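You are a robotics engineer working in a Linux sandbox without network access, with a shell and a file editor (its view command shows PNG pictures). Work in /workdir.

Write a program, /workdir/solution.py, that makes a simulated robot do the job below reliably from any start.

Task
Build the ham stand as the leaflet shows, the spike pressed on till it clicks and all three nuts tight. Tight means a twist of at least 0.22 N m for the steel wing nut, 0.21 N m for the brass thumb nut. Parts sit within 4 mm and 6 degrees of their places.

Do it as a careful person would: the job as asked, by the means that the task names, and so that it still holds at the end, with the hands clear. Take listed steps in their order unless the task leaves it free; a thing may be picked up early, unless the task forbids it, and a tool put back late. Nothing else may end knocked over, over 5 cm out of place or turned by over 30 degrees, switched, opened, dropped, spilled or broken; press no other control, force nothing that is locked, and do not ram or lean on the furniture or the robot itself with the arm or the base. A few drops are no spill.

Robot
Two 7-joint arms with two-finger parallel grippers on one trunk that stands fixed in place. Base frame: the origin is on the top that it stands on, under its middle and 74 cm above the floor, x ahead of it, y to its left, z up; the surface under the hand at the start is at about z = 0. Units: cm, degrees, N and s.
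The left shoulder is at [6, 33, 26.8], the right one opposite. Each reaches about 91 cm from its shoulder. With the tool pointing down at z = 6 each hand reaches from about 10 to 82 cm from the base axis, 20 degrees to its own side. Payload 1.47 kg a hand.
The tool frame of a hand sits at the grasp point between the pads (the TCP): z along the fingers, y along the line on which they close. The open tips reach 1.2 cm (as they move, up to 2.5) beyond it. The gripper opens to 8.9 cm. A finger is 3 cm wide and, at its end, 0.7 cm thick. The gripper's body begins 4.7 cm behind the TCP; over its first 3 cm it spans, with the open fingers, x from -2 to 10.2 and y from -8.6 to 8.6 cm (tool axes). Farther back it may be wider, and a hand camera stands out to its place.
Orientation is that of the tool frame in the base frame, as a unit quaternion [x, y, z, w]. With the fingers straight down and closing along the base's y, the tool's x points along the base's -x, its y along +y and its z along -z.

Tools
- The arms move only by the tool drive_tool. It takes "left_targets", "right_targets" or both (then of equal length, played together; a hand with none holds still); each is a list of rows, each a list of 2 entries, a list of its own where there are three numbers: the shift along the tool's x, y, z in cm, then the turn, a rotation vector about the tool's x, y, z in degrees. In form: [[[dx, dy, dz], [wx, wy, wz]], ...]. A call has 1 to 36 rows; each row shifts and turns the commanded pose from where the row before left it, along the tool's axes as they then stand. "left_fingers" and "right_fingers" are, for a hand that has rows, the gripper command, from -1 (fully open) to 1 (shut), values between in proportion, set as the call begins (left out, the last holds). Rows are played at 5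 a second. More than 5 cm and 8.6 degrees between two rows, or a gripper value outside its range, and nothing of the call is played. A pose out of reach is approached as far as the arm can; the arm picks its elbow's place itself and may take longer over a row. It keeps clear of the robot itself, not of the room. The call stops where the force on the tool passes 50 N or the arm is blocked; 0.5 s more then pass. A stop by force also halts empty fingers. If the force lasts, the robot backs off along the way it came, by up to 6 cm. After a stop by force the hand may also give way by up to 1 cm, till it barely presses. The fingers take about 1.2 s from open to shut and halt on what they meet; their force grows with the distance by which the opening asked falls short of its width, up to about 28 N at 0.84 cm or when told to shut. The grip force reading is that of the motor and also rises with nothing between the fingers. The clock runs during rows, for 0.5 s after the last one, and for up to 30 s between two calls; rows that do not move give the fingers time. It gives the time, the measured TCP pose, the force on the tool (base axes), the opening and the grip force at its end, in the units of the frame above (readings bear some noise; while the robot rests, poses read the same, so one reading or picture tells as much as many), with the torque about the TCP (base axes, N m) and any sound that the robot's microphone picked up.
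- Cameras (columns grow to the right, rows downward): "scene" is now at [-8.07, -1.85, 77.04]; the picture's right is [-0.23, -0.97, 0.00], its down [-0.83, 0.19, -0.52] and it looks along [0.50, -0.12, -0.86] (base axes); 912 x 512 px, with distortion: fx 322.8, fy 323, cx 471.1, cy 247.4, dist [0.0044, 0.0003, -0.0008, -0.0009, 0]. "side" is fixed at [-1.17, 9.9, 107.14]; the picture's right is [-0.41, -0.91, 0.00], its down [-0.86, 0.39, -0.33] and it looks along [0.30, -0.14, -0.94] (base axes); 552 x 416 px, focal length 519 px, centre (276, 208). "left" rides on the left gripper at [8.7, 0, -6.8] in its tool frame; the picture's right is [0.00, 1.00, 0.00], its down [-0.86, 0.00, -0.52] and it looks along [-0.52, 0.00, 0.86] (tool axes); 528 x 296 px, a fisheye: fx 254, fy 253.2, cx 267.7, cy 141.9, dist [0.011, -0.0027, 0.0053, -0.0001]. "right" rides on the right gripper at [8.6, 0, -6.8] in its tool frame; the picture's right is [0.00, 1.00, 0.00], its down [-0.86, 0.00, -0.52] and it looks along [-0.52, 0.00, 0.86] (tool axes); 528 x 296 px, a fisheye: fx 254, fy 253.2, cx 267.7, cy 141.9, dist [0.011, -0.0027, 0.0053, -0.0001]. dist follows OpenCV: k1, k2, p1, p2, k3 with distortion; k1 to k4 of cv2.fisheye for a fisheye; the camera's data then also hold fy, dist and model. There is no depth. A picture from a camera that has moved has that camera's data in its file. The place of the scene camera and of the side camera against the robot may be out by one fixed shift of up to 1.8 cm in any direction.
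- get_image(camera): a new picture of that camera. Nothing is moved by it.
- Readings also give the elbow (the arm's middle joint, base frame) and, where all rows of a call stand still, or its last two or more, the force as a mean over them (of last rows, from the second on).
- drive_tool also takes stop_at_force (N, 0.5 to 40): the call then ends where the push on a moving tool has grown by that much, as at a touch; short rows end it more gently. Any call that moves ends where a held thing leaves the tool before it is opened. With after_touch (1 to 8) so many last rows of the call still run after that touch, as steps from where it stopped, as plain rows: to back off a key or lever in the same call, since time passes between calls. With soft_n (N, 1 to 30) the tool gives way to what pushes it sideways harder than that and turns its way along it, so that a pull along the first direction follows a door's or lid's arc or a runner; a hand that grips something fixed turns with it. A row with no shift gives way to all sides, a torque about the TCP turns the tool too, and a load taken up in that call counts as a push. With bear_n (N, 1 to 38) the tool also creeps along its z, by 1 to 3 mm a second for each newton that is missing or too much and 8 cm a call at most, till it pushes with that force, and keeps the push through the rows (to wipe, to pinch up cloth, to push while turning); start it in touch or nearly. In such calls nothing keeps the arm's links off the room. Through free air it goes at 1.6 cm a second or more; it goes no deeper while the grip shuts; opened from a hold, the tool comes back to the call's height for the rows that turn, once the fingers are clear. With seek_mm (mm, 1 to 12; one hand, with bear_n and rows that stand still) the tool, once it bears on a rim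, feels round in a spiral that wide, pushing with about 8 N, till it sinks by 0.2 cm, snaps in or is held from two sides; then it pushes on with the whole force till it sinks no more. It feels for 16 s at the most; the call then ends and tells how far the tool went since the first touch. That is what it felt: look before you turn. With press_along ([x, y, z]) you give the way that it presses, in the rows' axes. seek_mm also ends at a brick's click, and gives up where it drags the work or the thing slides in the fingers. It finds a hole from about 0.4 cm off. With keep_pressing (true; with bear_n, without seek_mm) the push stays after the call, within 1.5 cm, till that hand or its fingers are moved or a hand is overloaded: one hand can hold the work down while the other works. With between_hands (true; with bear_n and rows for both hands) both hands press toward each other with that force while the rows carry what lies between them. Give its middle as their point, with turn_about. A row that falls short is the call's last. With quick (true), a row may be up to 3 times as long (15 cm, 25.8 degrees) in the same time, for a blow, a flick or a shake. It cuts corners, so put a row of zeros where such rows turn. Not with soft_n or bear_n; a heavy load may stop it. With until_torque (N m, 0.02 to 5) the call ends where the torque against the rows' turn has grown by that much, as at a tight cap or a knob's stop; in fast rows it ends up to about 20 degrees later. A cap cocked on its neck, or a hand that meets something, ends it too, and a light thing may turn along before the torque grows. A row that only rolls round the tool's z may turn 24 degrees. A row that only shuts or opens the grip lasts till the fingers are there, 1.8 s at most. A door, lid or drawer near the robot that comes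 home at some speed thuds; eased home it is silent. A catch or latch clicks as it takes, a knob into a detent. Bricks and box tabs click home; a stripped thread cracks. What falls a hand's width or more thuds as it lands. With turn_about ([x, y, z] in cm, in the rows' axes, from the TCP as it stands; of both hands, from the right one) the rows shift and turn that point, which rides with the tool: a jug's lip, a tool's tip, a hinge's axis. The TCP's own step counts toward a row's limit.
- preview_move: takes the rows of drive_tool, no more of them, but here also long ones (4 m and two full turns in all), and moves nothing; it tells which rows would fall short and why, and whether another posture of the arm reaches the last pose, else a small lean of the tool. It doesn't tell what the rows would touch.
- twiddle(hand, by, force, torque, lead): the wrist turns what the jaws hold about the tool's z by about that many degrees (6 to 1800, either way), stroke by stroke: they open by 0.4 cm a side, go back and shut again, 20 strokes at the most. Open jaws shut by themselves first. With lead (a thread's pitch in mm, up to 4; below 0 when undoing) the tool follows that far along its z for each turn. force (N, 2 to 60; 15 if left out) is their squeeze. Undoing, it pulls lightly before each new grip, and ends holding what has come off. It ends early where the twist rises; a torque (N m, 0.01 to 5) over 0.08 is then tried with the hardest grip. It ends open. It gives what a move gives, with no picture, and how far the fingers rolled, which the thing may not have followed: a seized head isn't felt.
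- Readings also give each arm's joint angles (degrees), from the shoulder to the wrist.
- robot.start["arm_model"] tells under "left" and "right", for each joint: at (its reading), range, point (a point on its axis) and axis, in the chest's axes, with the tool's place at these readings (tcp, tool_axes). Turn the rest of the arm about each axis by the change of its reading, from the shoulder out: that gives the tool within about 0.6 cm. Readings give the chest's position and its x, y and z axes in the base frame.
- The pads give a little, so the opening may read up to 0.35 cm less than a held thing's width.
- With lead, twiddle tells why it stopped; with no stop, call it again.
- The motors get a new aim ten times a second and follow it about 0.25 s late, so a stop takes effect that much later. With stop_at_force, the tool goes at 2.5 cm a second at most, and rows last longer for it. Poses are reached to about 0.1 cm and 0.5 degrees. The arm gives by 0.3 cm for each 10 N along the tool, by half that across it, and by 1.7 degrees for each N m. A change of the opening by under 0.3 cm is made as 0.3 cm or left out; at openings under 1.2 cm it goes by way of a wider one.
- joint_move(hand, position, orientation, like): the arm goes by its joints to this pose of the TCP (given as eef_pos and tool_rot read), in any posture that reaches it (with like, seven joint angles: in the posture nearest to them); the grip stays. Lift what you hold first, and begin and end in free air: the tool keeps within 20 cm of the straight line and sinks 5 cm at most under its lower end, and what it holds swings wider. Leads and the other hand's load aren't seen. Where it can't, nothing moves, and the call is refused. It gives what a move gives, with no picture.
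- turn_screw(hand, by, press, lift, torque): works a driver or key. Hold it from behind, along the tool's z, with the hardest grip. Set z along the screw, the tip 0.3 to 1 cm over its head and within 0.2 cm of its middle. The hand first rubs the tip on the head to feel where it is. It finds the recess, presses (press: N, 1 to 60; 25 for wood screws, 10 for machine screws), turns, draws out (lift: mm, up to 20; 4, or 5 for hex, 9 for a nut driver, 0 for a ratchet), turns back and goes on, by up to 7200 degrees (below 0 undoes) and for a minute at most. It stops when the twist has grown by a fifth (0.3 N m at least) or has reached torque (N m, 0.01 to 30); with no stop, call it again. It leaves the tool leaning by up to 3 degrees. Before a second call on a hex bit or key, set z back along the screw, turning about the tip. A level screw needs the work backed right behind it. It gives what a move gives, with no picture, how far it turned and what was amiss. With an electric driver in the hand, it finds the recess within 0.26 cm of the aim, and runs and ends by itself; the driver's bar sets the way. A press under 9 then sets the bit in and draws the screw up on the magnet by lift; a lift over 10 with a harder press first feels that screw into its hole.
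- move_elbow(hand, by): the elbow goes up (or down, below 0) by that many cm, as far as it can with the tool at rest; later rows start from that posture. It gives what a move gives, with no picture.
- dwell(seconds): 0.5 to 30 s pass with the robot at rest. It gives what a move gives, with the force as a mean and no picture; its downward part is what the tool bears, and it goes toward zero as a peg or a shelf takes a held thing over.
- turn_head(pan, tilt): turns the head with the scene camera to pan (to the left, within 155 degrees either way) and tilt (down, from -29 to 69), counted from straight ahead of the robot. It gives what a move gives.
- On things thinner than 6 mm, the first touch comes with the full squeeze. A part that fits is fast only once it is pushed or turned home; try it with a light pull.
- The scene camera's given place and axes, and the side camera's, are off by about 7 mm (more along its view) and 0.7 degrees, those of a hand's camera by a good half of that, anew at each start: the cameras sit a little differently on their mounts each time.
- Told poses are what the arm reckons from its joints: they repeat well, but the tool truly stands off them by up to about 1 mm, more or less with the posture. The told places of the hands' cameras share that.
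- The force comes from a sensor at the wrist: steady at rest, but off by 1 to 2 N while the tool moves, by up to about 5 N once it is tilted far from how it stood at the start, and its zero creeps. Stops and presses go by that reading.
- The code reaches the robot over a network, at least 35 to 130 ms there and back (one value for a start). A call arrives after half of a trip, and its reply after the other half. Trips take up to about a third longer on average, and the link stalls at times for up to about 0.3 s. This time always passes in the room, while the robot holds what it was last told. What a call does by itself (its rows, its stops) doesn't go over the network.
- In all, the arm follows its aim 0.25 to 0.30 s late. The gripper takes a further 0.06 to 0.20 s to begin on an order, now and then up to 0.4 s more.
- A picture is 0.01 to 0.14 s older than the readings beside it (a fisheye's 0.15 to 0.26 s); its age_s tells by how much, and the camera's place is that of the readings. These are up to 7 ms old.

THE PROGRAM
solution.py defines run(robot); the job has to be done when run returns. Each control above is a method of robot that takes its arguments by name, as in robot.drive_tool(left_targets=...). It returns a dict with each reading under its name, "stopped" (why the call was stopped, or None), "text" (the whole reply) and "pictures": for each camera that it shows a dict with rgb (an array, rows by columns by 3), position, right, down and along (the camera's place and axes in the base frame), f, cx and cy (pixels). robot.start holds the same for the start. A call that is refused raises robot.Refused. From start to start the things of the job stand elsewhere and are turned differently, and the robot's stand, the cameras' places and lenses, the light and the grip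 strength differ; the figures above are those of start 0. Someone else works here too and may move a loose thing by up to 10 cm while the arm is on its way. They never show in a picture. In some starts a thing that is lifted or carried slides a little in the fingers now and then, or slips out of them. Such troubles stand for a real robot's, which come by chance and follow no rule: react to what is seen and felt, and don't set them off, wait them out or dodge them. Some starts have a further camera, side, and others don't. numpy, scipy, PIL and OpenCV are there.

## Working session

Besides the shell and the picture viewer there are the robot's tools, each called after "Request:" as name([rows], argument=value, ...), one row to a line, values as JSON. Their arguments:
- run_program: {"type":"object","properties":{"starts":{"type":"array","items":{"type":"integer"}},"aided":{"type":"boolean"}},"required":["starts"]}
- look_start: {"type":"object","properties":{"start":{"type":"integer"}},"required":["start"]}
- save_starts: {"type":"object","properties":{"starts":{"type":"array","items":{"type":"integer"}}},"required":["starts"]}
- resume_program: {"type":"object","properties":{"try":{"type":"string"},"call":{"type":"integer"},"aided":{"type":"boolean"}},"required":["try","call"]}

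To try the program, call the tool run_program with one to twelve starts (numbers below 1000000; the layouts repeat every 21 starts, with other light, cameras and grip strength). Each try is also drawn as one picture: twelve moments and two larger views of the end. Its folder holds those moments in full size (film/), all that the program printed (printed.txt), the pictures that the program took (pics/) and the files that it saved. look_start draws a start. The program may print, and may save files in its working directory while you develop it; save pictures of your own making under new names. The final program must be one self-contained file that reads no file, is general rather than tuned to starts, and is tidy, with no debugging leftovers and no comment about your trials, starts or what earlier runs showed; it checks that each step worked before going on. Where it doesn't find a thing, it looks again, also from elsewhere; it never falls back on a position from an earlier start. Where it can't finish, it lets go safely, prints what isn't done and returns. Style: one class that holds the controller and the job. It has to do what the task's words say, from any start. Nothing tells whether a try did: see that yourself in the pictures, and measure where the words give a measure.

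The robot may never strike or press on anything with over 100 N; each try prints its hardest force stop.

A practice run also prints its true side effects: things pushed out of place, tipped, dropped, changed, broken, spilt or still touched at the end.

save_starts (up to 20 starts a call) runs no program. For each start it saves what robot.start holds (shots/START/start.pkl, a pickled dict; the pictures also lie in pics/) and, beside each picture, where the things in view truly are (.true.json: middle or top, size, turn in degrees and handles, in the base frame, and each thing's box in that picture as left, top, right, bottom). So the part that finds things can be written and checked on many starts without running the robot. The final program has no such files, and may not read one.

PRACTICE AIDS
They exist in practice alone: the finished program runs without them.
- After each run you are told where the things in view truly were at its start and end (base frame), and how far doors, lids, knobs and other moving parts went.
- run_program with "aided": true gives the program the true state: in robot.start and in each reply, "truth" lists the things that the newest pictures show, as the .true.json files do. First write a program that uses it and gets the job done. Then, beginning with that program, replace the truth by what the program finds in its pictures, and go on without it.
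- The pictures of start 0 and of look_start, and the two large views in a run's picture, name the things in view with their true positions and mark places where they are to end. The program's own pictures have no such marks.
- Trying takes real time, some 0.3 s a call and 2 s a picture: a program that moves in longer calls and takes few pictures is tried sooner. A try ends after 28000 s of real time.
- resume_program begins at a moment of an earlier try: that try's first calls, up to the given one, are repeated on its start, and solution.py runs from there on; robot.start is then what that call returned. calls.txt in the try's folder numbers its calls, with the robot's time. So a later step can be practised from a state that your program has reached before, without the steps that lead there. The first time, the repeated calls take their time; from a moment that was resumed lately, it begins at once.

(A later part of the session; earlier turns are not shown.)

Request:
run_program(starts=[52,53,54,55,56,57,58,59,60,61,62])

```text
start 52: the simulator could not run this start; take another

start 53: the program ran to its end; ended at 2015 s after 1072 calls; force stops 0; side effects: none; picture: runs/035_start53/film.png
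truly, at the start (base frame, cm): ham stand board middle [28.6, 6.0, 2.2], turned -91.0 degrees; wooden upright middle [45.0, -18.7, 12.2], turned -9.0 degrees; dark brace middle [32.8, -21.1, 4.6], turned -104.0 degrees; steel spacer middle [39.9, -29.3, 2.2], turned -119.0 degrees; dark brace middle [35.7, -28.8, 4.6], turned -91.0 degrees; steel spacer middle [27.5, -19.0, 2.2], turned -128.0 degrees; hoof saddle middle [42.4, 23.4, 1.5], turned -5.0 degrees; clamp bar middle [54.3, 29.9, 0.8], turned 93.0 degrees; red drip cup middle [13.6, 51.3, 1.7], turned -116.0 degrees; black cradle middle [31.7, 35.8, 2.3], turned -5.0 degrees; steel wing nut middle [4.1, -10.6, 0.9], turned -49.0 degrees; steel wing nut middle [21.7, -32.8, 0.9], turned -128.0 degrees; brass thumb nut middle [34.8, 52.0, 0.9], turned -114.0 degrees; blunt spike middle [17.1, 39.9, 0.8], turned -53.0 degrees; leaflet middle [60.0, -3.4, 13.3], turned -89.0 degrees
truly, at the end (base frame, cm): ham stand board middle [28.6, 6.0, 2.2], turned -91.0 degrees; wooden upright middle [28.4, -6.5, 13.4], turned -92.0 degrees; dark brace middle [28.4, -2.3, 6.1], turned 89.0 degrees; steel spacer middle [32.6, -6.6, 21.5], turned 111.0 degrees; dark brace middle [28.3, -10.8, 6.1], turned -91.0 degrees; steel spacer middle [24.1, -6.3, 21.5], turned 162.0 degrees; hoof saddle middle [28.4, -6.6, 19.6], turned -92.0 degrees; clamp bar middle [28.4, -6.6, 23.7], turned -92.0 degrees; red drip cup middle [28.7, 7.1, 2.8], turned 89.0 degrees; black cradle middle [28.9, 19.3, 5.4], turned -91.0 degrees; steel wing nut middle [24.1, -6.4, 25.7], turned 164.0 degrees; steel wing nut middle [32.6, -6.7, 25.7], turned -11.0 degrees; brass thumb nut middle [28.8, 15.2, 4.4], turned -111.0 degrees; blunt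 spike middle [29.0, 22.5, 5.1], turned -65.0 degrees; leaflet middle [60.0, -3.4, 13.3], turned -89.0 degrees
Setback: the spike has shifted in the fingers.
Setback: the spike has shifted in the fingers.
Setback: the spacer does not go onto its seat.
Setback: the left arm finds no clear way.
Setback: the wing nut has left the fingers.
Setback: the wing nut has left the fingers.
The ham stand is built.

start 54: the program ran to its end; ended at 1607 s after 924 calls; force stops 0; side effects: none; picture: runs/035_start54/film.png
truly, at the start (base frame, cm): ham stand board middle [22.0, -4.2, 2.2], turned -76.0 degrees; wooden upright middle [38.7, -37.1, 12.2], turned 4.0 degrees; dark brace middle [22.7, -35.6, 4.6], turned -87.0 degrees; steel spacer middle [22.6, -30.3, 2.2], turned -90.0 degrees; dark brace middle [21.6, -46.3, 4.6], turned -72.0 degrees; steel spacer middle [28.7, -45.8, 2.2], turned -35.0 degrees; hoof saddle middle [42.9, 1.5, 1.5], turned -61.0 degrees; clamp bar middle [45.1, 49.2, 0.8], turned 159.0 degrees; red drip cup middle [40.2, 24.7, 1.7], turned 179.0 degrees; black cradle middle [22.2, 28.4, 2.3], turned 105.0 degrees; steel wing nut middle [38.4, -49.6, 0.9], turned -140.0 degrees; steel wing nut middle [42.0, -14.4, 0.9], turned 136.0 degrees; brass thumb nut middle [23.4, 47.4, 0.9], turned -130.0 degrees; blunt spike middle [36.9, 33.7, 0.8], turned 165.0 degrees; leaflet middle [63.5, -12.0, 13.3], turned -84.0 degrees
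truly, at the end (base frame, cm): ham stand board middle [21.9, -4.4, 2.2], turned -75.0 degrees; wooden upright middle [25.1, -16.5, 13.4], turned -76.0 degrees; dark brace middle [24.0, -12.3, 6.1], turned 105.0 degrees; steel spacer middle [20.9, -17.5, 21.5], turned -83.0 degrees; dark brace middle [26.1, -20.6, 6.1], turned -75.0 degrees; steel spacer middle [29.2, -15.4, 21.5], turned -9.0 degrees; hoof saddle middle [25.0, -16.6, 19.6], turned 104.0 degrees; clamp bar middle [25.1, -16.5, 23.7], turned -77.0 degrees; red drip cup middle [21.7, -3.3, 2.8], turned 105.0 degrees; black cradle middle [18.5, 8.5, 5.4], turned -75.0 degrees; steel wing nut middle [20.9, -17.5, 25.7], turned -96.0 degrees; steel wing nut middle [29.3, -15.4, 25.7], turned -29.0 degrees; brass thumb nut middle [19.6, 4.5, 4.4], turned 132.0 degrees; blunt spike middle [17.7, 11.6, 5.1], turned 28.0 degrees; leaflet middle [63.5, -12.0, 13.3], turned -84.0 degrees
Setback: the brass thumb nut has left the fingers.
Setback: the wing nut has left the fingers.
Setback: the wing nut has left the fingers.
The ham stand is built.

start 55: the program ran to its end; ended at 2066 s after 1217 calls; force stops 0; side effects: none; picture: runs/035_start55/film.png
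truly, at the start (base frame, cm): ham stand board middle [28.2, -26.1, 2.2], turned -91.0 degrees; wooden upright middle [40.1, -54.3, 12.2], turned 10.0 degrees; dark brace middle [23.3, -52.9, 4.6], turned -107.0 degrees; steel spacer middle [29.2, -61.2, 2.2], turned 53.0 degrees; dark brace middle [36.4, -65.7, 4.6], turned -85.0 degrees; steel spacer middle [39.3, -38.2, 2.2], turned -114.0 degrees; hoof saddle middle [44.7, -16.7, 1.5], turned 20.0 degrees; clamp bar middle [63.3, -2.2, 0.8], turned 88.0 degrees; red drip cup middle [36.1, 20.0, 1.7], turned 49.0 degrees; black cradle middle [30.2, 4.0, 2.3], turned 98.0 degrees; steel wing nut middle [12.8, -47.8, 0.9], turned 47.0 degrees; steel wing nut middle [14.0, -66.1, 0.9], turned 11.0 degrees; brass thumb nut middle [15.7, -10.0, 0.9], turned 20.0 degrees; blunt spike middle [11.3, 6.7, 0.8], turned -119.0 degrees; leaflet middle [64.0, -30.6, 13.3], turned -83.0 degrees
truly, at the end (base frame, cm): ham stand board middle [28.2, -26.2, 2.2], turned -91.0 degrees; wooden upright middle [28.0, -38.7, 13.4], turned 88.0 degrees; dark brace middle [28.1, -34.4, 6.1], turned 89.0 degrees; steel spacer middle [32.4, -38.9, 21.5], turned -106.0 degrees; dark brace middle [28.0, -43.0, 6.1], turned -91.0 degrees; steel spacer middle [23.8, -38.6, 21.5], turned -160.0 degrees; hoof saddle middle [28.1, -38.7, 19.6], turned 89.0 degrees; clamp bar middle [28.1, -38.8, 23.7], turned -92.0 degrees; red drip cup middle [28.4, -25.1, 2.8], turned 89.0 degrees; black cradle middle [28.4, -12.9, 5.4], turned -91.0 degrees; steel wing nut middle [23.7, -38.6, 25.7], turned 94.0 degrees; steel wing nut middle [32.3, -38.8, 25.7], turned -85.0 degrees; brass thumb nut middle [28.4, -17.0, 4.4], turned 78.0 degrees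; blunt spike middle [28.5, -9.7, 5.1], turned -101.0 degrees; leaflet middle [64.0, -30.6, 13.3], turned -83.0 degrees
Setback: the spike is no longer where it was.
Setback: the spike is no longer where it was.
Setback: the spike is no longer where it was.
Setback: the spike is no longer where it was.
Setback: the spike is no longer where it was.
Setback: the spike is no longer where it was.
Setback: the spike is no longer where it was.
Setback: the brass thumb nut is no longer where it was.
Setback: the wing nut is not on its thread.
The ham stand is built.

start 56: the program ran to its end; ended at 1584 s after 930 calls; force stops 0; side effects: none; picture: runs/035_start56/film.png
truly, at the start (base frame, cm): ham stand board middle [29.3, -25.0, 2.2], turned -91.0 degrees; wooden upright middle [45.7, -53.3, 12.2], turned -13.0 degrees; dark brace middle [39.2, -56.6, 4.6], turned -110.0 degrees; steel spacer middle [17.8, -64.9, 2.2], turned 103.0 degrees; dark brace middle [24.9, -65.8, 4.6], turned -109.0 degrees; steel spacer middle [32.5, -73.9, 2.2], turned -65.0 degrees; hoof saddle middle [44.5, -23.8, 1.5], turned 156.0 degrees; clamp bar middle [50.2, 10.3, 0.8], turned 14.0 degrees; red drip cup middle [10.6, 19.6, 1.7], turned -168.0 degrees; black cradle middle [17.2, 5.8, 2.3], turned 19.0 degrees; steel wing nut middle [30.7, -51.4, 0.9], turned -132.0 degrees; steel wing nut middle [30.6, -61.7, 0.9], turned 8.0 degrees; brass thumb nut middle [41.5, -4.5, 0.9], turned 160.0 degrees; blunt spike middle [32.5, 2.1, 0.8], turned 17.0 degrees; leaflet middle [61.6, -18.6, 13.3], turned -90.0 degrees
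truly, at the end (base frame, cm): ham stand board middle [29.3, -25.0, 2.2], turned -91.0 degrees; wooden upright middle [29.1, -37.5, 13.4], turned 88.0 degrees; dark brace middle [29.2, -33.3, 6.1], turned 89.0 degrees; steel spacer middle [24.9, -37.5, 21.5], turned 134.0 degrees; dark brace middle [29.0, -41.8, 6.1], turned -91.0 degrees; steel spacer middle [33.5, -37.7, 21.5], turned -173.0 degrees; hoof saddle middle [29.2, -37.6, 19.6], turned -91.0 degrees; clamp bar middle [29.2, -37.6, 23.7], turned 88.0 degrees; red drip cup middle [29.3, -24.0, 2.8], turned 89.0 degrees; black cradle middle [29.5, -11.6, 5.4], turned -91.0 degrees; steel wing nut middle [24.8, -37.4, 25.7], turned -120.0 degrees; steel wing nut middle [33.4, -37.7, 25.7], turned 75.0 degrees; brass thumb nut middle [29.5, -15.9, 4.4], turned -31.0 degrees; blunt spike middle [29.6, -8.6, 5.1], turned 98.0 degrees; leaflet middle [61.6, -18.6, 13.3], turned -90.0 degrees
Setback: the drip cup has left the fingers.
Setback: the drip cup has shifted in the fingers.
The ham stand is built.

start 57: the program ran to its end; ended at 1655 s after 953 calls; force stops 0; side effects: none; picture: runs/035_start57/film.png
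truly, at the start (base frame, cm): ham stand board middle [27.2, -10.0, 2.2], turned -90.0 degrees; wooden upright middle [41.6, -42.5, 12.2], turned 5.0 degrees; dark brace middle [30.2, -42.9, 4.6], turned -95.0 degrees; steel spacer middle [25.5, -39.8, 2.2], turned 88.0 degrees; dark brace middle [36.0, -50.0, 4.6], turned -82.0 degrees; steel spacer middle [42.8, -31.7, 2.2], turned 145.0 degrees; hoof saddle middle [21.3, 32.9, 1.5], turned 143.0 degrees; clamp bar middle [41.7, -9.5, 0.8], turned -134.0 degrees; red drip cup middle [10.0, 9.6, 1.7], turned -40.0 degrees; black cradle middle [37.7, 20.2, 2.3], turned 70.0 degrees; steel wing nut middle [16.1, -15.0, 0.9], turned -93.0 degrees; steel wing nut middle [39.6, -22.6, 0.9], turned 88.0 degrees; brass thumb nut middle [56.9, 20.6, 0.9], turned 42.0 degrees; blunt spike middle [53.2, 33.4, 0.8], turned 113.0 degrees; leaflet middle [59.2, -11.3, 13.3], turned -91.0 degrees
truly, at the end (base frame, cm): ham stand board middle [27.2, -10.0, 2.2], turned -90.0 degrees; wooden upright middle [27.2, -22.5, 13.4], turned -91.0 degrees; dark brace middle [27.2, -18.2, 6.1], turned 90.0 degrees; steel spacer middle [22.9, -22.5, 21.5], turned 112.0 degrees; dark brace middle [27.2, -26.8, 6.1], turned -90.0 degrees; steel spacer middle [31.5, -22.6, 21.5], turned -113.0 degrees; hoof saddle middle [27.2, -22.5, 19.6], turned 89.0 degrees; clamp bar middle [27.3, -22.6, 23.7], turned -91.0 degrees; red drip cup middle [27.2, -8.8, 2.8], turned -90.0 degrees; black cradle middle [27.2, 3.4, 5.4], turned -90.0 degrees; steel wing nut middle [22.9, -22.5, 25.7], turned 26.0 degrees; steel wing nut middle [31.5, -22.6, 25.7], turned 8.0 degrees; brass thumb nut middle [27.2, -0.8, 4.4], turned 177.0 degrees; blunt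 spike middle [27.2, 6.5, 5.1], turned 153.0 degrees; leaflet middle [59.2, -11.3, 13.3], turned -91.0 degrees
Setback: the brass thumb nut has left the fingers.
Setback: the brass thumb nut has left the fingers.
The ham stand is built.

start 58: the program ran to its end; ended at 1484 s after 856 calls; force stops 0; side effects: none; picture: runs/035_start58/film.png
truly, at the start (base frame, cm): ham stand board middle [27.7, 25.7, 2.2], turned -90.0 degrees; wooden upright middle [41.5, 6.7, 12.2], turned 19.0 degrees; dark brace middle [31.4, 0.1, 4.6], turned -83.0 degrees; steel spacer middle [5.6, 12.9, 2.2], turned -11.0 degrees; dark brace middle [39.0, -15.9, 4.6], turned -63.0 degrees; steel spacer middle [57.8, -2.6, 2.2], turned -138.0 degrees; hoof saddle middle [14.4, 56.1, 1.5], turned 168.0 degrees; clamp bar middle [63.5, 57.3, 0.8], turned 86.0 degrees; red drip cup middle [37.7, 73.1, 1.7], turned -30.0 degrees; black cradle middle [29.8, 57.7, 2.3], turned 95.0 degrees; steel wing nut middle [14.0, 20.1, 0.9], turned 128.0 degrees; steel wing nut middle [29.5, -23.8, 0.9], turned 32.0 degrees; brass thumb nut middle [58.1, 51.5, 0.9], turned 15.0 degrees; blunt spike middle [11.7, 65.1, 0.8], turned -24.0 degrees; leaflet middle [59.9, 23.9, 13.3], turned -101.0 degrees
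truly, at the end (base frame, cm): ham stand board middle [27.8, 25.7, 2.2], turned -90.0 degrees; wooden upright middle [27.8, 13.2, 13.4], turned 89.0 degrees; dark brace middle [27.8, 17.5, 6.1], turned 90.0 degrees; steel spacer middle [23.5, 13.2, 21.5], turned -117.0 degrees; dark brace middle [27.8, 8.9, 6.1], turned -90.0 degrees; steel spacer middle [32.0, 13.2, 21.5], turned -64.0 degrees; hoof saddle middle [27.8, 13.1, 19.6], turned 89.0 degrees; clamp bar middle [27.7, 13.2, 23.7], turned 89.0 degrees; red drip cup middle [27.9, 26.8, 2.8], turned -90.0 degrees; black cradle middle [27.8, 39.1, 5.4], turned -90.0 degrees; steel wing nut middle [23.5, 13.2, 25.7], turned -178.0 degrees; steel wing nut middle [32.1, 13.1, 25.7], turned -146.0 degrees; brass thumb nut middle [27.8, 34.9, 4.4], turned -6.0 degrees; blunt spike middle [27.8, 42.2, 5.1], turned 25.0 degrees; leaflet middle [59.9, 23.9, 13.3], turned -101.0 degrees; letter tile middle [36.0, -87.3, 4.2], turned -90.0 degrees
The ham stand is built.

start 59: the program ran to its end; ended at 1648 s after 941 calls; force stops 0; side effects: none; picture: runs/035_start59/film.png
truly, at the start (base frame, cm): ham stand board middle [38.2, 36.8, 2.2], turned 125.0 degrees; wooden upright middle [31.7, -0.8, 12.2], turned -30.0 degrees; dark brace middle [16.4, 4.3, 4.6], turned -141.0 degrees; steel spacer middle [9.4, 11.5, 2.2], turned -2.0 degrees; dark brace middle [23.8, 4.5, 4.6], turned -142.0 degrees; steel spacer middle [19.6, 35.0, 2.2], turned -150.0 degrees; hoof saddle middle [60.7, 39.8, 1.5], turned -121.0 degrees; clamp bar middle [79.5, 25.0, 0.8], turned 52.0 degrees; red drip cup middle [73.7, 41.3, 1.7], turned -95.0 degrees; black cradle middle [52.1, 61.4, 2.3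], turned 150.0 degrees; steel wing nut middle [23.4, 15.8, 0.9], turned 29.0 degrees; steel wing nut middle [25.8, 24.0, 0.9], turned -90.0 degrees; brass thumb nut middle [67.7, 62.2, 0.9], turned -130.0 degrees; blunt spike middle [74.0, 53.6, 0.8], turned -51.0 degrees; leaflet middle [54.0, -5.1, 13.3], turned -142.0 degrees
truly, at the end (base frame, cm): ham stand board middle [38.2, 36.8, 2.2], turned 125.0 degrees; wooden upright middle [31.1, 47.1, 13.4], turned -56.0 degrees; dark brace middle [28.7, 50.6, 6.1], turned 124.0 degrees; steel spacer middle [34.7, 49.6, 21.5], turned -124.0 degrees; dark brace middle [33.6, 43.6, 6.1], turned -56.0 degrees; steel spacer middle [27.6, 44.8, 21.5], turned 2.0 degrees; hoof saddle middle [31.2, 47.2, 19.6], turned -56.0 degrees; clamp bar middle [31.2, 47.1, 23.7], turned 123.0 degrees; red drip cup middle [39.0, 35.8, 2.8], turned 125.0 degrees; black cradle middle [45.7, 25.8, 5.4], turned 124.0 degrees; steel wing nut middle [34.7, 49.5, 25.7], turned -81.0 degrees; steel wing nut middle [27.6, 44.7, 25.7], turned 128.0 degrees; brass thumb nut middle [43.4, 29.2, 4.4], turned -37.0 degrees; blunt spike middle [47.5, 23.2, 5.1], turned 82.0 degrees
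Setback: the clamp bar does not go onto its seat.
The ham stand is built.

start 60: the program ran to its end; ended at 1673 s after 955 calls; force stops 0; side effects: none; picture: runs/035_start60/film.png
truly, at the start (base frame, cm): ham stand board middle [27.2, -25.0, 2.2], turned -90.0 degrees; wooden upright middle [39.6, -58.1, 12.2], turned -19.0 degrees; dark brace middle [29.6, -54.7, 4.6], turned -121.0 degrees; steel spacer middle [39.1, -22.4, 2.2], turned 168.0 degrees; dark brace middle [31.0, -63.3, 4.6], turned -60.0 degrees; steel spacer middle [12.9, -62.6, 2.2], turned -41.0 degrees; hoof saddle middle [42.7, -3.7, 1.5], turned 76.0 degrees; clamp bar middle [37.2, 18.3, 0.8], turned -71.0 degrees; red drip cup middle [14.1, 7.3, 1.7], turned -165.0 degrees; black cradle middle [28.5, 5.1, 2.3], turned 90.0 degrees; steel wing nut middle [42.6, -38.7, 0.9], turned -23.0 degrees; steel wing nut middle [22.5, -52.2, 0.9], turned 54.0 degrees; brass thumb nut middle [6.1, -12.3, 0.9], turned -171.0 degrees; blunt spike middle [27.0, 18.1, 0.8], turned -127.0 degrees; leaflet middle [62.5, -24.7, 13.3], turned -86.0 degrees
truly, at the end (base frame, cm): ham stand board middle [27.0, -24.7, 2.2], turned -90.0 degrees; wooden upright middle [27.1, -37.2, 13.4], turned -90.0 degrees; dark brace middle [27.1, -32.9, 6.1], turned 90.0 degrees; steel spacer middle [22.9, -37.3, 21.5], turned 114.0 degrees; dark brace middle [27.2, -41.5, 6.1], turned -90.0 degrees; steel spacer middle [31.5, -37.3, 21.5], turned 32.0 degrees; hoof saddle middle [27.2, -37.3, 19.6], turned -90.0 degrees; clamp bar middle [27.2, -37.3, 23.7], turned -90.0 degrees; red drip cup middle [27.0, -23.7, 2.8], turned 91.0 degrees; black cradle middle [26.9, -11.4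, 5.4], turned -90.0 degrees; steel wing nut middle [22.8, -37.2, 25.7], turned 68.0 degrees; steel wing nut middle [31.4, -37.2, 25.7], turned -139.0 degrees; brass thumb nut middle [26.9, -15.5, 4.4], turned -71.0 degrees; blunt spike middle [26.9, -8.2, 5.1], turned -89.0 degrees; leaflet middle [62.5, -24.7, 13.3], turned -86.0 degrees
Setback: the cradle is no longer where it was.
Setback: the brass thumb nut has left the fingers.
Setback: the drip cup has left the fingers.
Setback: the wing nut has left the fingers.
The ham stand is built.

start 61: the program ran to its end; ended at 1612 s after 918 calls; force stops 0; side effects: none; picture: runs/035_start61/film.png
truly, at the start (base frame, cm): ham stand board middle [23.5, -10.3, 2.2], turned -89.0 degrees; wooden upright middle [42.8, -35.2, 12.2], turned 10.0 degrees; dark brace middle [34.3, -30.8, 4.6], turned -95.0 degrees; steel spacer middle [30.0, -41.7, 2.2], turned 180.0 degrees; dark brace middle [36.9, -45.5, 4.6], turned -90.0 degrees; steel spacer middle [49.6, -39.1, 2.2], turned 64.0 degrees; hoof saddle middle [47.7, 24.0, 1.5], turned -97.0 degrees; clamp bar middle [49.8, 33.7, 0.8], turned -139.0 degrees; red drip cup middle [33.8, 35.4, 1.7], turned 159.0 degrees; black cradle middle [20.5, 25.6, 2.3], turned 94.0 degrees; steel wing nut middle [40.9, -22.1, 0.9], turned -178.0 degrees; steel wing nut middle [11.0, -45.5, 0.9], turned -116.0 degrees; brass thumb nut middle [24.3, 38.7, 0.9], turned -118.0 degrees; blunt spike middle [43.6, 5.8, 0.8], turned 170.0 degrees; leaflet middle [60.6, -6.5, 13.3], turned -97.0 degrees
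truly, at the end (base frame, cm): ham stand board middle [23.6, -10.2, 2.2], turned -89.0 degrees; wooden upright middle [23.8, -22.7, 13.4], turned -90.0 degrees; dark brace middle [23.7, -18.4, 6.1], turned 90.0 degrees; steel spacer middle [19.6, -22.8, 21.5], turned -158.0 degrees; dark brace middle [23.9, -27.0, 6.1], turned -89.0 degrees; steel spacer middle [28.1, -22.6, 21.5], turned -42.0 degrees; hoof saddle middle [23.9, -22.7, 19.6], turned -89.0 degrees; clamp bar middle [23.7, -22.6, 23.7], turned -90.0 degrees; red drip cup middle [23.6, -9.1, 2.8], turned 91.0 degrees; black cradle middle [23.4, 3.2, 5.4], turned -89.0 degrees; steel wing nut middle [19.5, -22.7, 25.7], turned 137.0 degrees; steel wing nut middle [28.1, -22.7, 25.7], turned -106.0 degrees; brass thumb nut middle [23.4, -1.0, 4.4], turned -113.0 degrees; blunt spike middle [23.3, 6.3, 5.1], turned -100.0 degrees; leaflet middle [60.6, -6.5, 13.3], turned -97.0 degrees
Setback: the spike has left the fingers.
Setback: the drip cup has left the fingers.
The ham stand is built.

start 62: the program ran to its end; ended at 1255 s after 795 calls; force stops 0; side effects: none; picture: runs/035_start62/film.png
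truly, at the start (base frame, cm): ham stand board middle [27.8, 24.3, 2.2], turned -90.0 degrees; wooden upright middle [40.0, -8.9, 12.2], turned 11.0 degrees; dark brace middle [29.9, -7.8, 4.6], turned -82.0 degrees; steel spacer middle [41.3, 30.3, 2.2], turned -98.0 degrees; dark brace middle [31.5, -15.3, 4.6], turned -94.0 degrees; steel spacer middle [40.6, 10.2, 2.2], turned 179.0 degrees; hoof saddle middle [42.5, 50.9, 1.5], turned -109.0 degrees; clamp bar middle [45.6, 67.2, 0.8], turned -144.0 degrees; red drip cup middle [23.8, 73.8, 1.7], turned 0.0 degrees; black cradle middle [3.2, 52.8, 2.3], turned -139.0 degrees; steel wing nut middle [9.9, 14.1, 0.9], turned 101.0 degrees; steel wing nut middle [55.9, -3.6, 0.9], turned -67.0 degrees; brass thumb nut middle [31.6, 62.2, 0.9], turned 97.0 degrees; blunt spike middle [45.3, 36.3, 0.8], turned 98.0 degrees; leaflet middle [61.6, 22.2, 13.3], turned -95.0 degrees
truly, at the end (base frame, cm): ham stand board middle [27.8, 24.3, 2.2], turned -90.0 degrees; wooden upright middle [40.0, -8.9, 12.2], turned 11.0 degrees; dark brace middle [29.9, -7.8, 4.6], turned -82.0 degrees; steel spacer middle [41.3, 30.3, 2.2], turned -98.0 degrees; dark brace middle [31.5, -15.3, 4.6], turned -94.0 degrees; steel spacer middle [40.6, 10.2, 2.2], turned 179.0 degrees; hoof saddle middle [42.5, 50.9, 1.5], turned -109.0 degrees; clamp bar middle [45.6, 67.2, 0.8], turned -144.0 degrees; red drip cup middle [23.8, 73.8, 1.7], turned 0.0 degrees; black cradle middle [27.8, 37.8, 5.4], turned -90.0 degrees; steel wing nut middle [9.9, 14.1, 0.9], turned 101.0 degrees; steel wing nut middle [55.9, -3.6, 0.9], turned -67.0 degrees; brass thumb nut middle [31.6, 62.2, 0.9], turned 97.0 degrees; blunt spike middle [17.5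, -16.1, 1.6], turned -135.0 degrees; leaflet middle [61.6, 22.2, 13.3], turned -95.0 degrees
Setback: the spike is no longer where it was.
Setback: the spike has shifted in the fingers.
Setback: no spike is to be seen.
Setback: no spike is to be seen.
Setback: no spike is to be seen.
Setback: no spike is to be seen.
Stopped after too many setbacks. Not mounted: spike, brass thumb nut, drip cup, upright, brace, brace, saddle, spacer, spacer, clamp bar, wing nut, wing nut.
```

```bash
cd /workdir/runs/035_start62; ls; ls pics | head -8; ls pics | wc -l; sed -n '1,3p;120,215p' calls.txt | cut -c1-150 | grep -v "dwell" | head -90
```

```text
calls.txt
film
film.png
pics
printed.txt
solution.py
000_left.json
000_left.png
000_right.json
000_right.png
000_scene.json
000_scene.png
000_side.json
000_side.png
454
1 1.6 s drive_tool
2 2.7 s drive_tool
3 6.5 s joint_move
120 187.4 s drive_tool
121 189.2 s drive_tool
122 190.6 s drive_tool
123 192.6 s joint_move
125 193.7 s get_image
126 197.9 s joint_move
128 199.0 s get_image
129 200.4 s joint_move
131 201.5 s get_image
132 204.6 s joint_move
133 207.6 s joint_move
135 208.7 s get_image
136 220.0 s drive_tool
137 222.7 s joint_move
138 225.3 s joint_move
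139 225.4 s preview_move
141 226.5 s get_image
142 228.7 s drive_tool
144 229.7 s get_image
145 231.7 s drive_tool
146 233.1 s drive_tool
147 235.6 s drive_tool
149 236.7 s get_image
150 239.4 s joint_move
151 242.2 s joint_move
152 244.5 s joint_move
153 247.0 s joint_move
154 247.0 s preview_move
156 248.1 s get_image
157 250.5 s drive_tool
158 253.2 s drive_tool
159 254.3 s drive_tool
160 255.9 s drive_tool
162 257.0 s get_image
163 261.4 s drive_tool
164 262.8 s joint_move
165 265.1 s joint_move
166 267.4 s joint_move
167 269.7 s joint_move
168 271.6 s joint_move
169 272.8 s joint_move
170 272.8 s preview_move
172 273.9 s get_image
173 276.2 s drive_tool
175 277.3 s get_image
176 279.4 s drive_tool
177 280.8 s drive_tool
178 283.4 s drive_tool
180 284.4 s get_image
181 287.3 s joint_move
182 289.8 s joint_move
183 293.2 s joint_move
184 293.3 s preview_move
186 294.4 s get_image
187 296.9 s drive_tool
188 299.0 s drive_tool
189 300.2 s drive_tool
190 301.8 s drive_tool
192 302.9 s get_image
193 304.0 s drive_tool
194 305.1 s joint_move
195 306.8 s joint_move
196 308.5 s joint_move
197 310.2 s joint_move
198 312.0 s joint_move
199 313.6 s joint_move
200 314.5 s joint_move
201 314.5 s preview_move
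203 315.6 s get_image
204 318.1 s drive_tool
206 319.2 s get_image
207 321.3 s drive_tool
208 322.6 s drive_tool
209 325.2 s drive_tool
211 326.3 s get_image
212 329.3 s joint_move
213 331.7 s joint_move
214 333.2 s joint_move
215 334.7 s joint_move
```

```bash
cd /workdir; stat -c '%y %n' solution.py tmp/final_035.py; cmp solution.py runs/035_start62/solution.py && echo same; ls -ld --time-style=full-iso runs/035_*
```

```text
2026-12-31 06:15:45.907663750 +0000 solution.py
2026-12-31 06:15:49.544093101 +0000 tmp/final_035.py
same
drwxr-xr-x 4 agent agent 4096 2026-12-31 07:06:09.607211192 +0000 runs/035_start53
drwxr-xr-x 4 agent agent 4096 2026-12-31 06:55:20.451183812 +0000 runs/035_start54
drwxr-xr-x 4 agent agent 4096 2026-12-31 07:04:21.411206628 +0000 runs/035_start55
drwxr-xr-x 4 agent agent 4096 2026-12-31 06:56:51.255187642 +0000 runs/035_start56
drwxr-xr-x 4 agent agent 4096 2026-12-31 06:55:22.355183892 +0000 runs/035_start57
drwxr-xr-x 4 agent agent 4096 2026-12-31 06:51:57.099175234 +0000 runs/035_start58
drwxr-xr-x 4 agent agent 4096 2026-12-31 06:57:39.743189687 +0000 runs/035_start59
drwxr-xr-x 4 agent agent 4096 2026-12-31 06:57:11.847188510 +0000 runs/035_start60
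drwxr-xr-x 4 agent agent 4096 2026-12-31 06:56:03.923185645 +0000 runs/035_start61
drwxr-xr-x 4 agent agent 4096 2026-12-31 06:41:42.643149318 +0000 runs/035_start62
```

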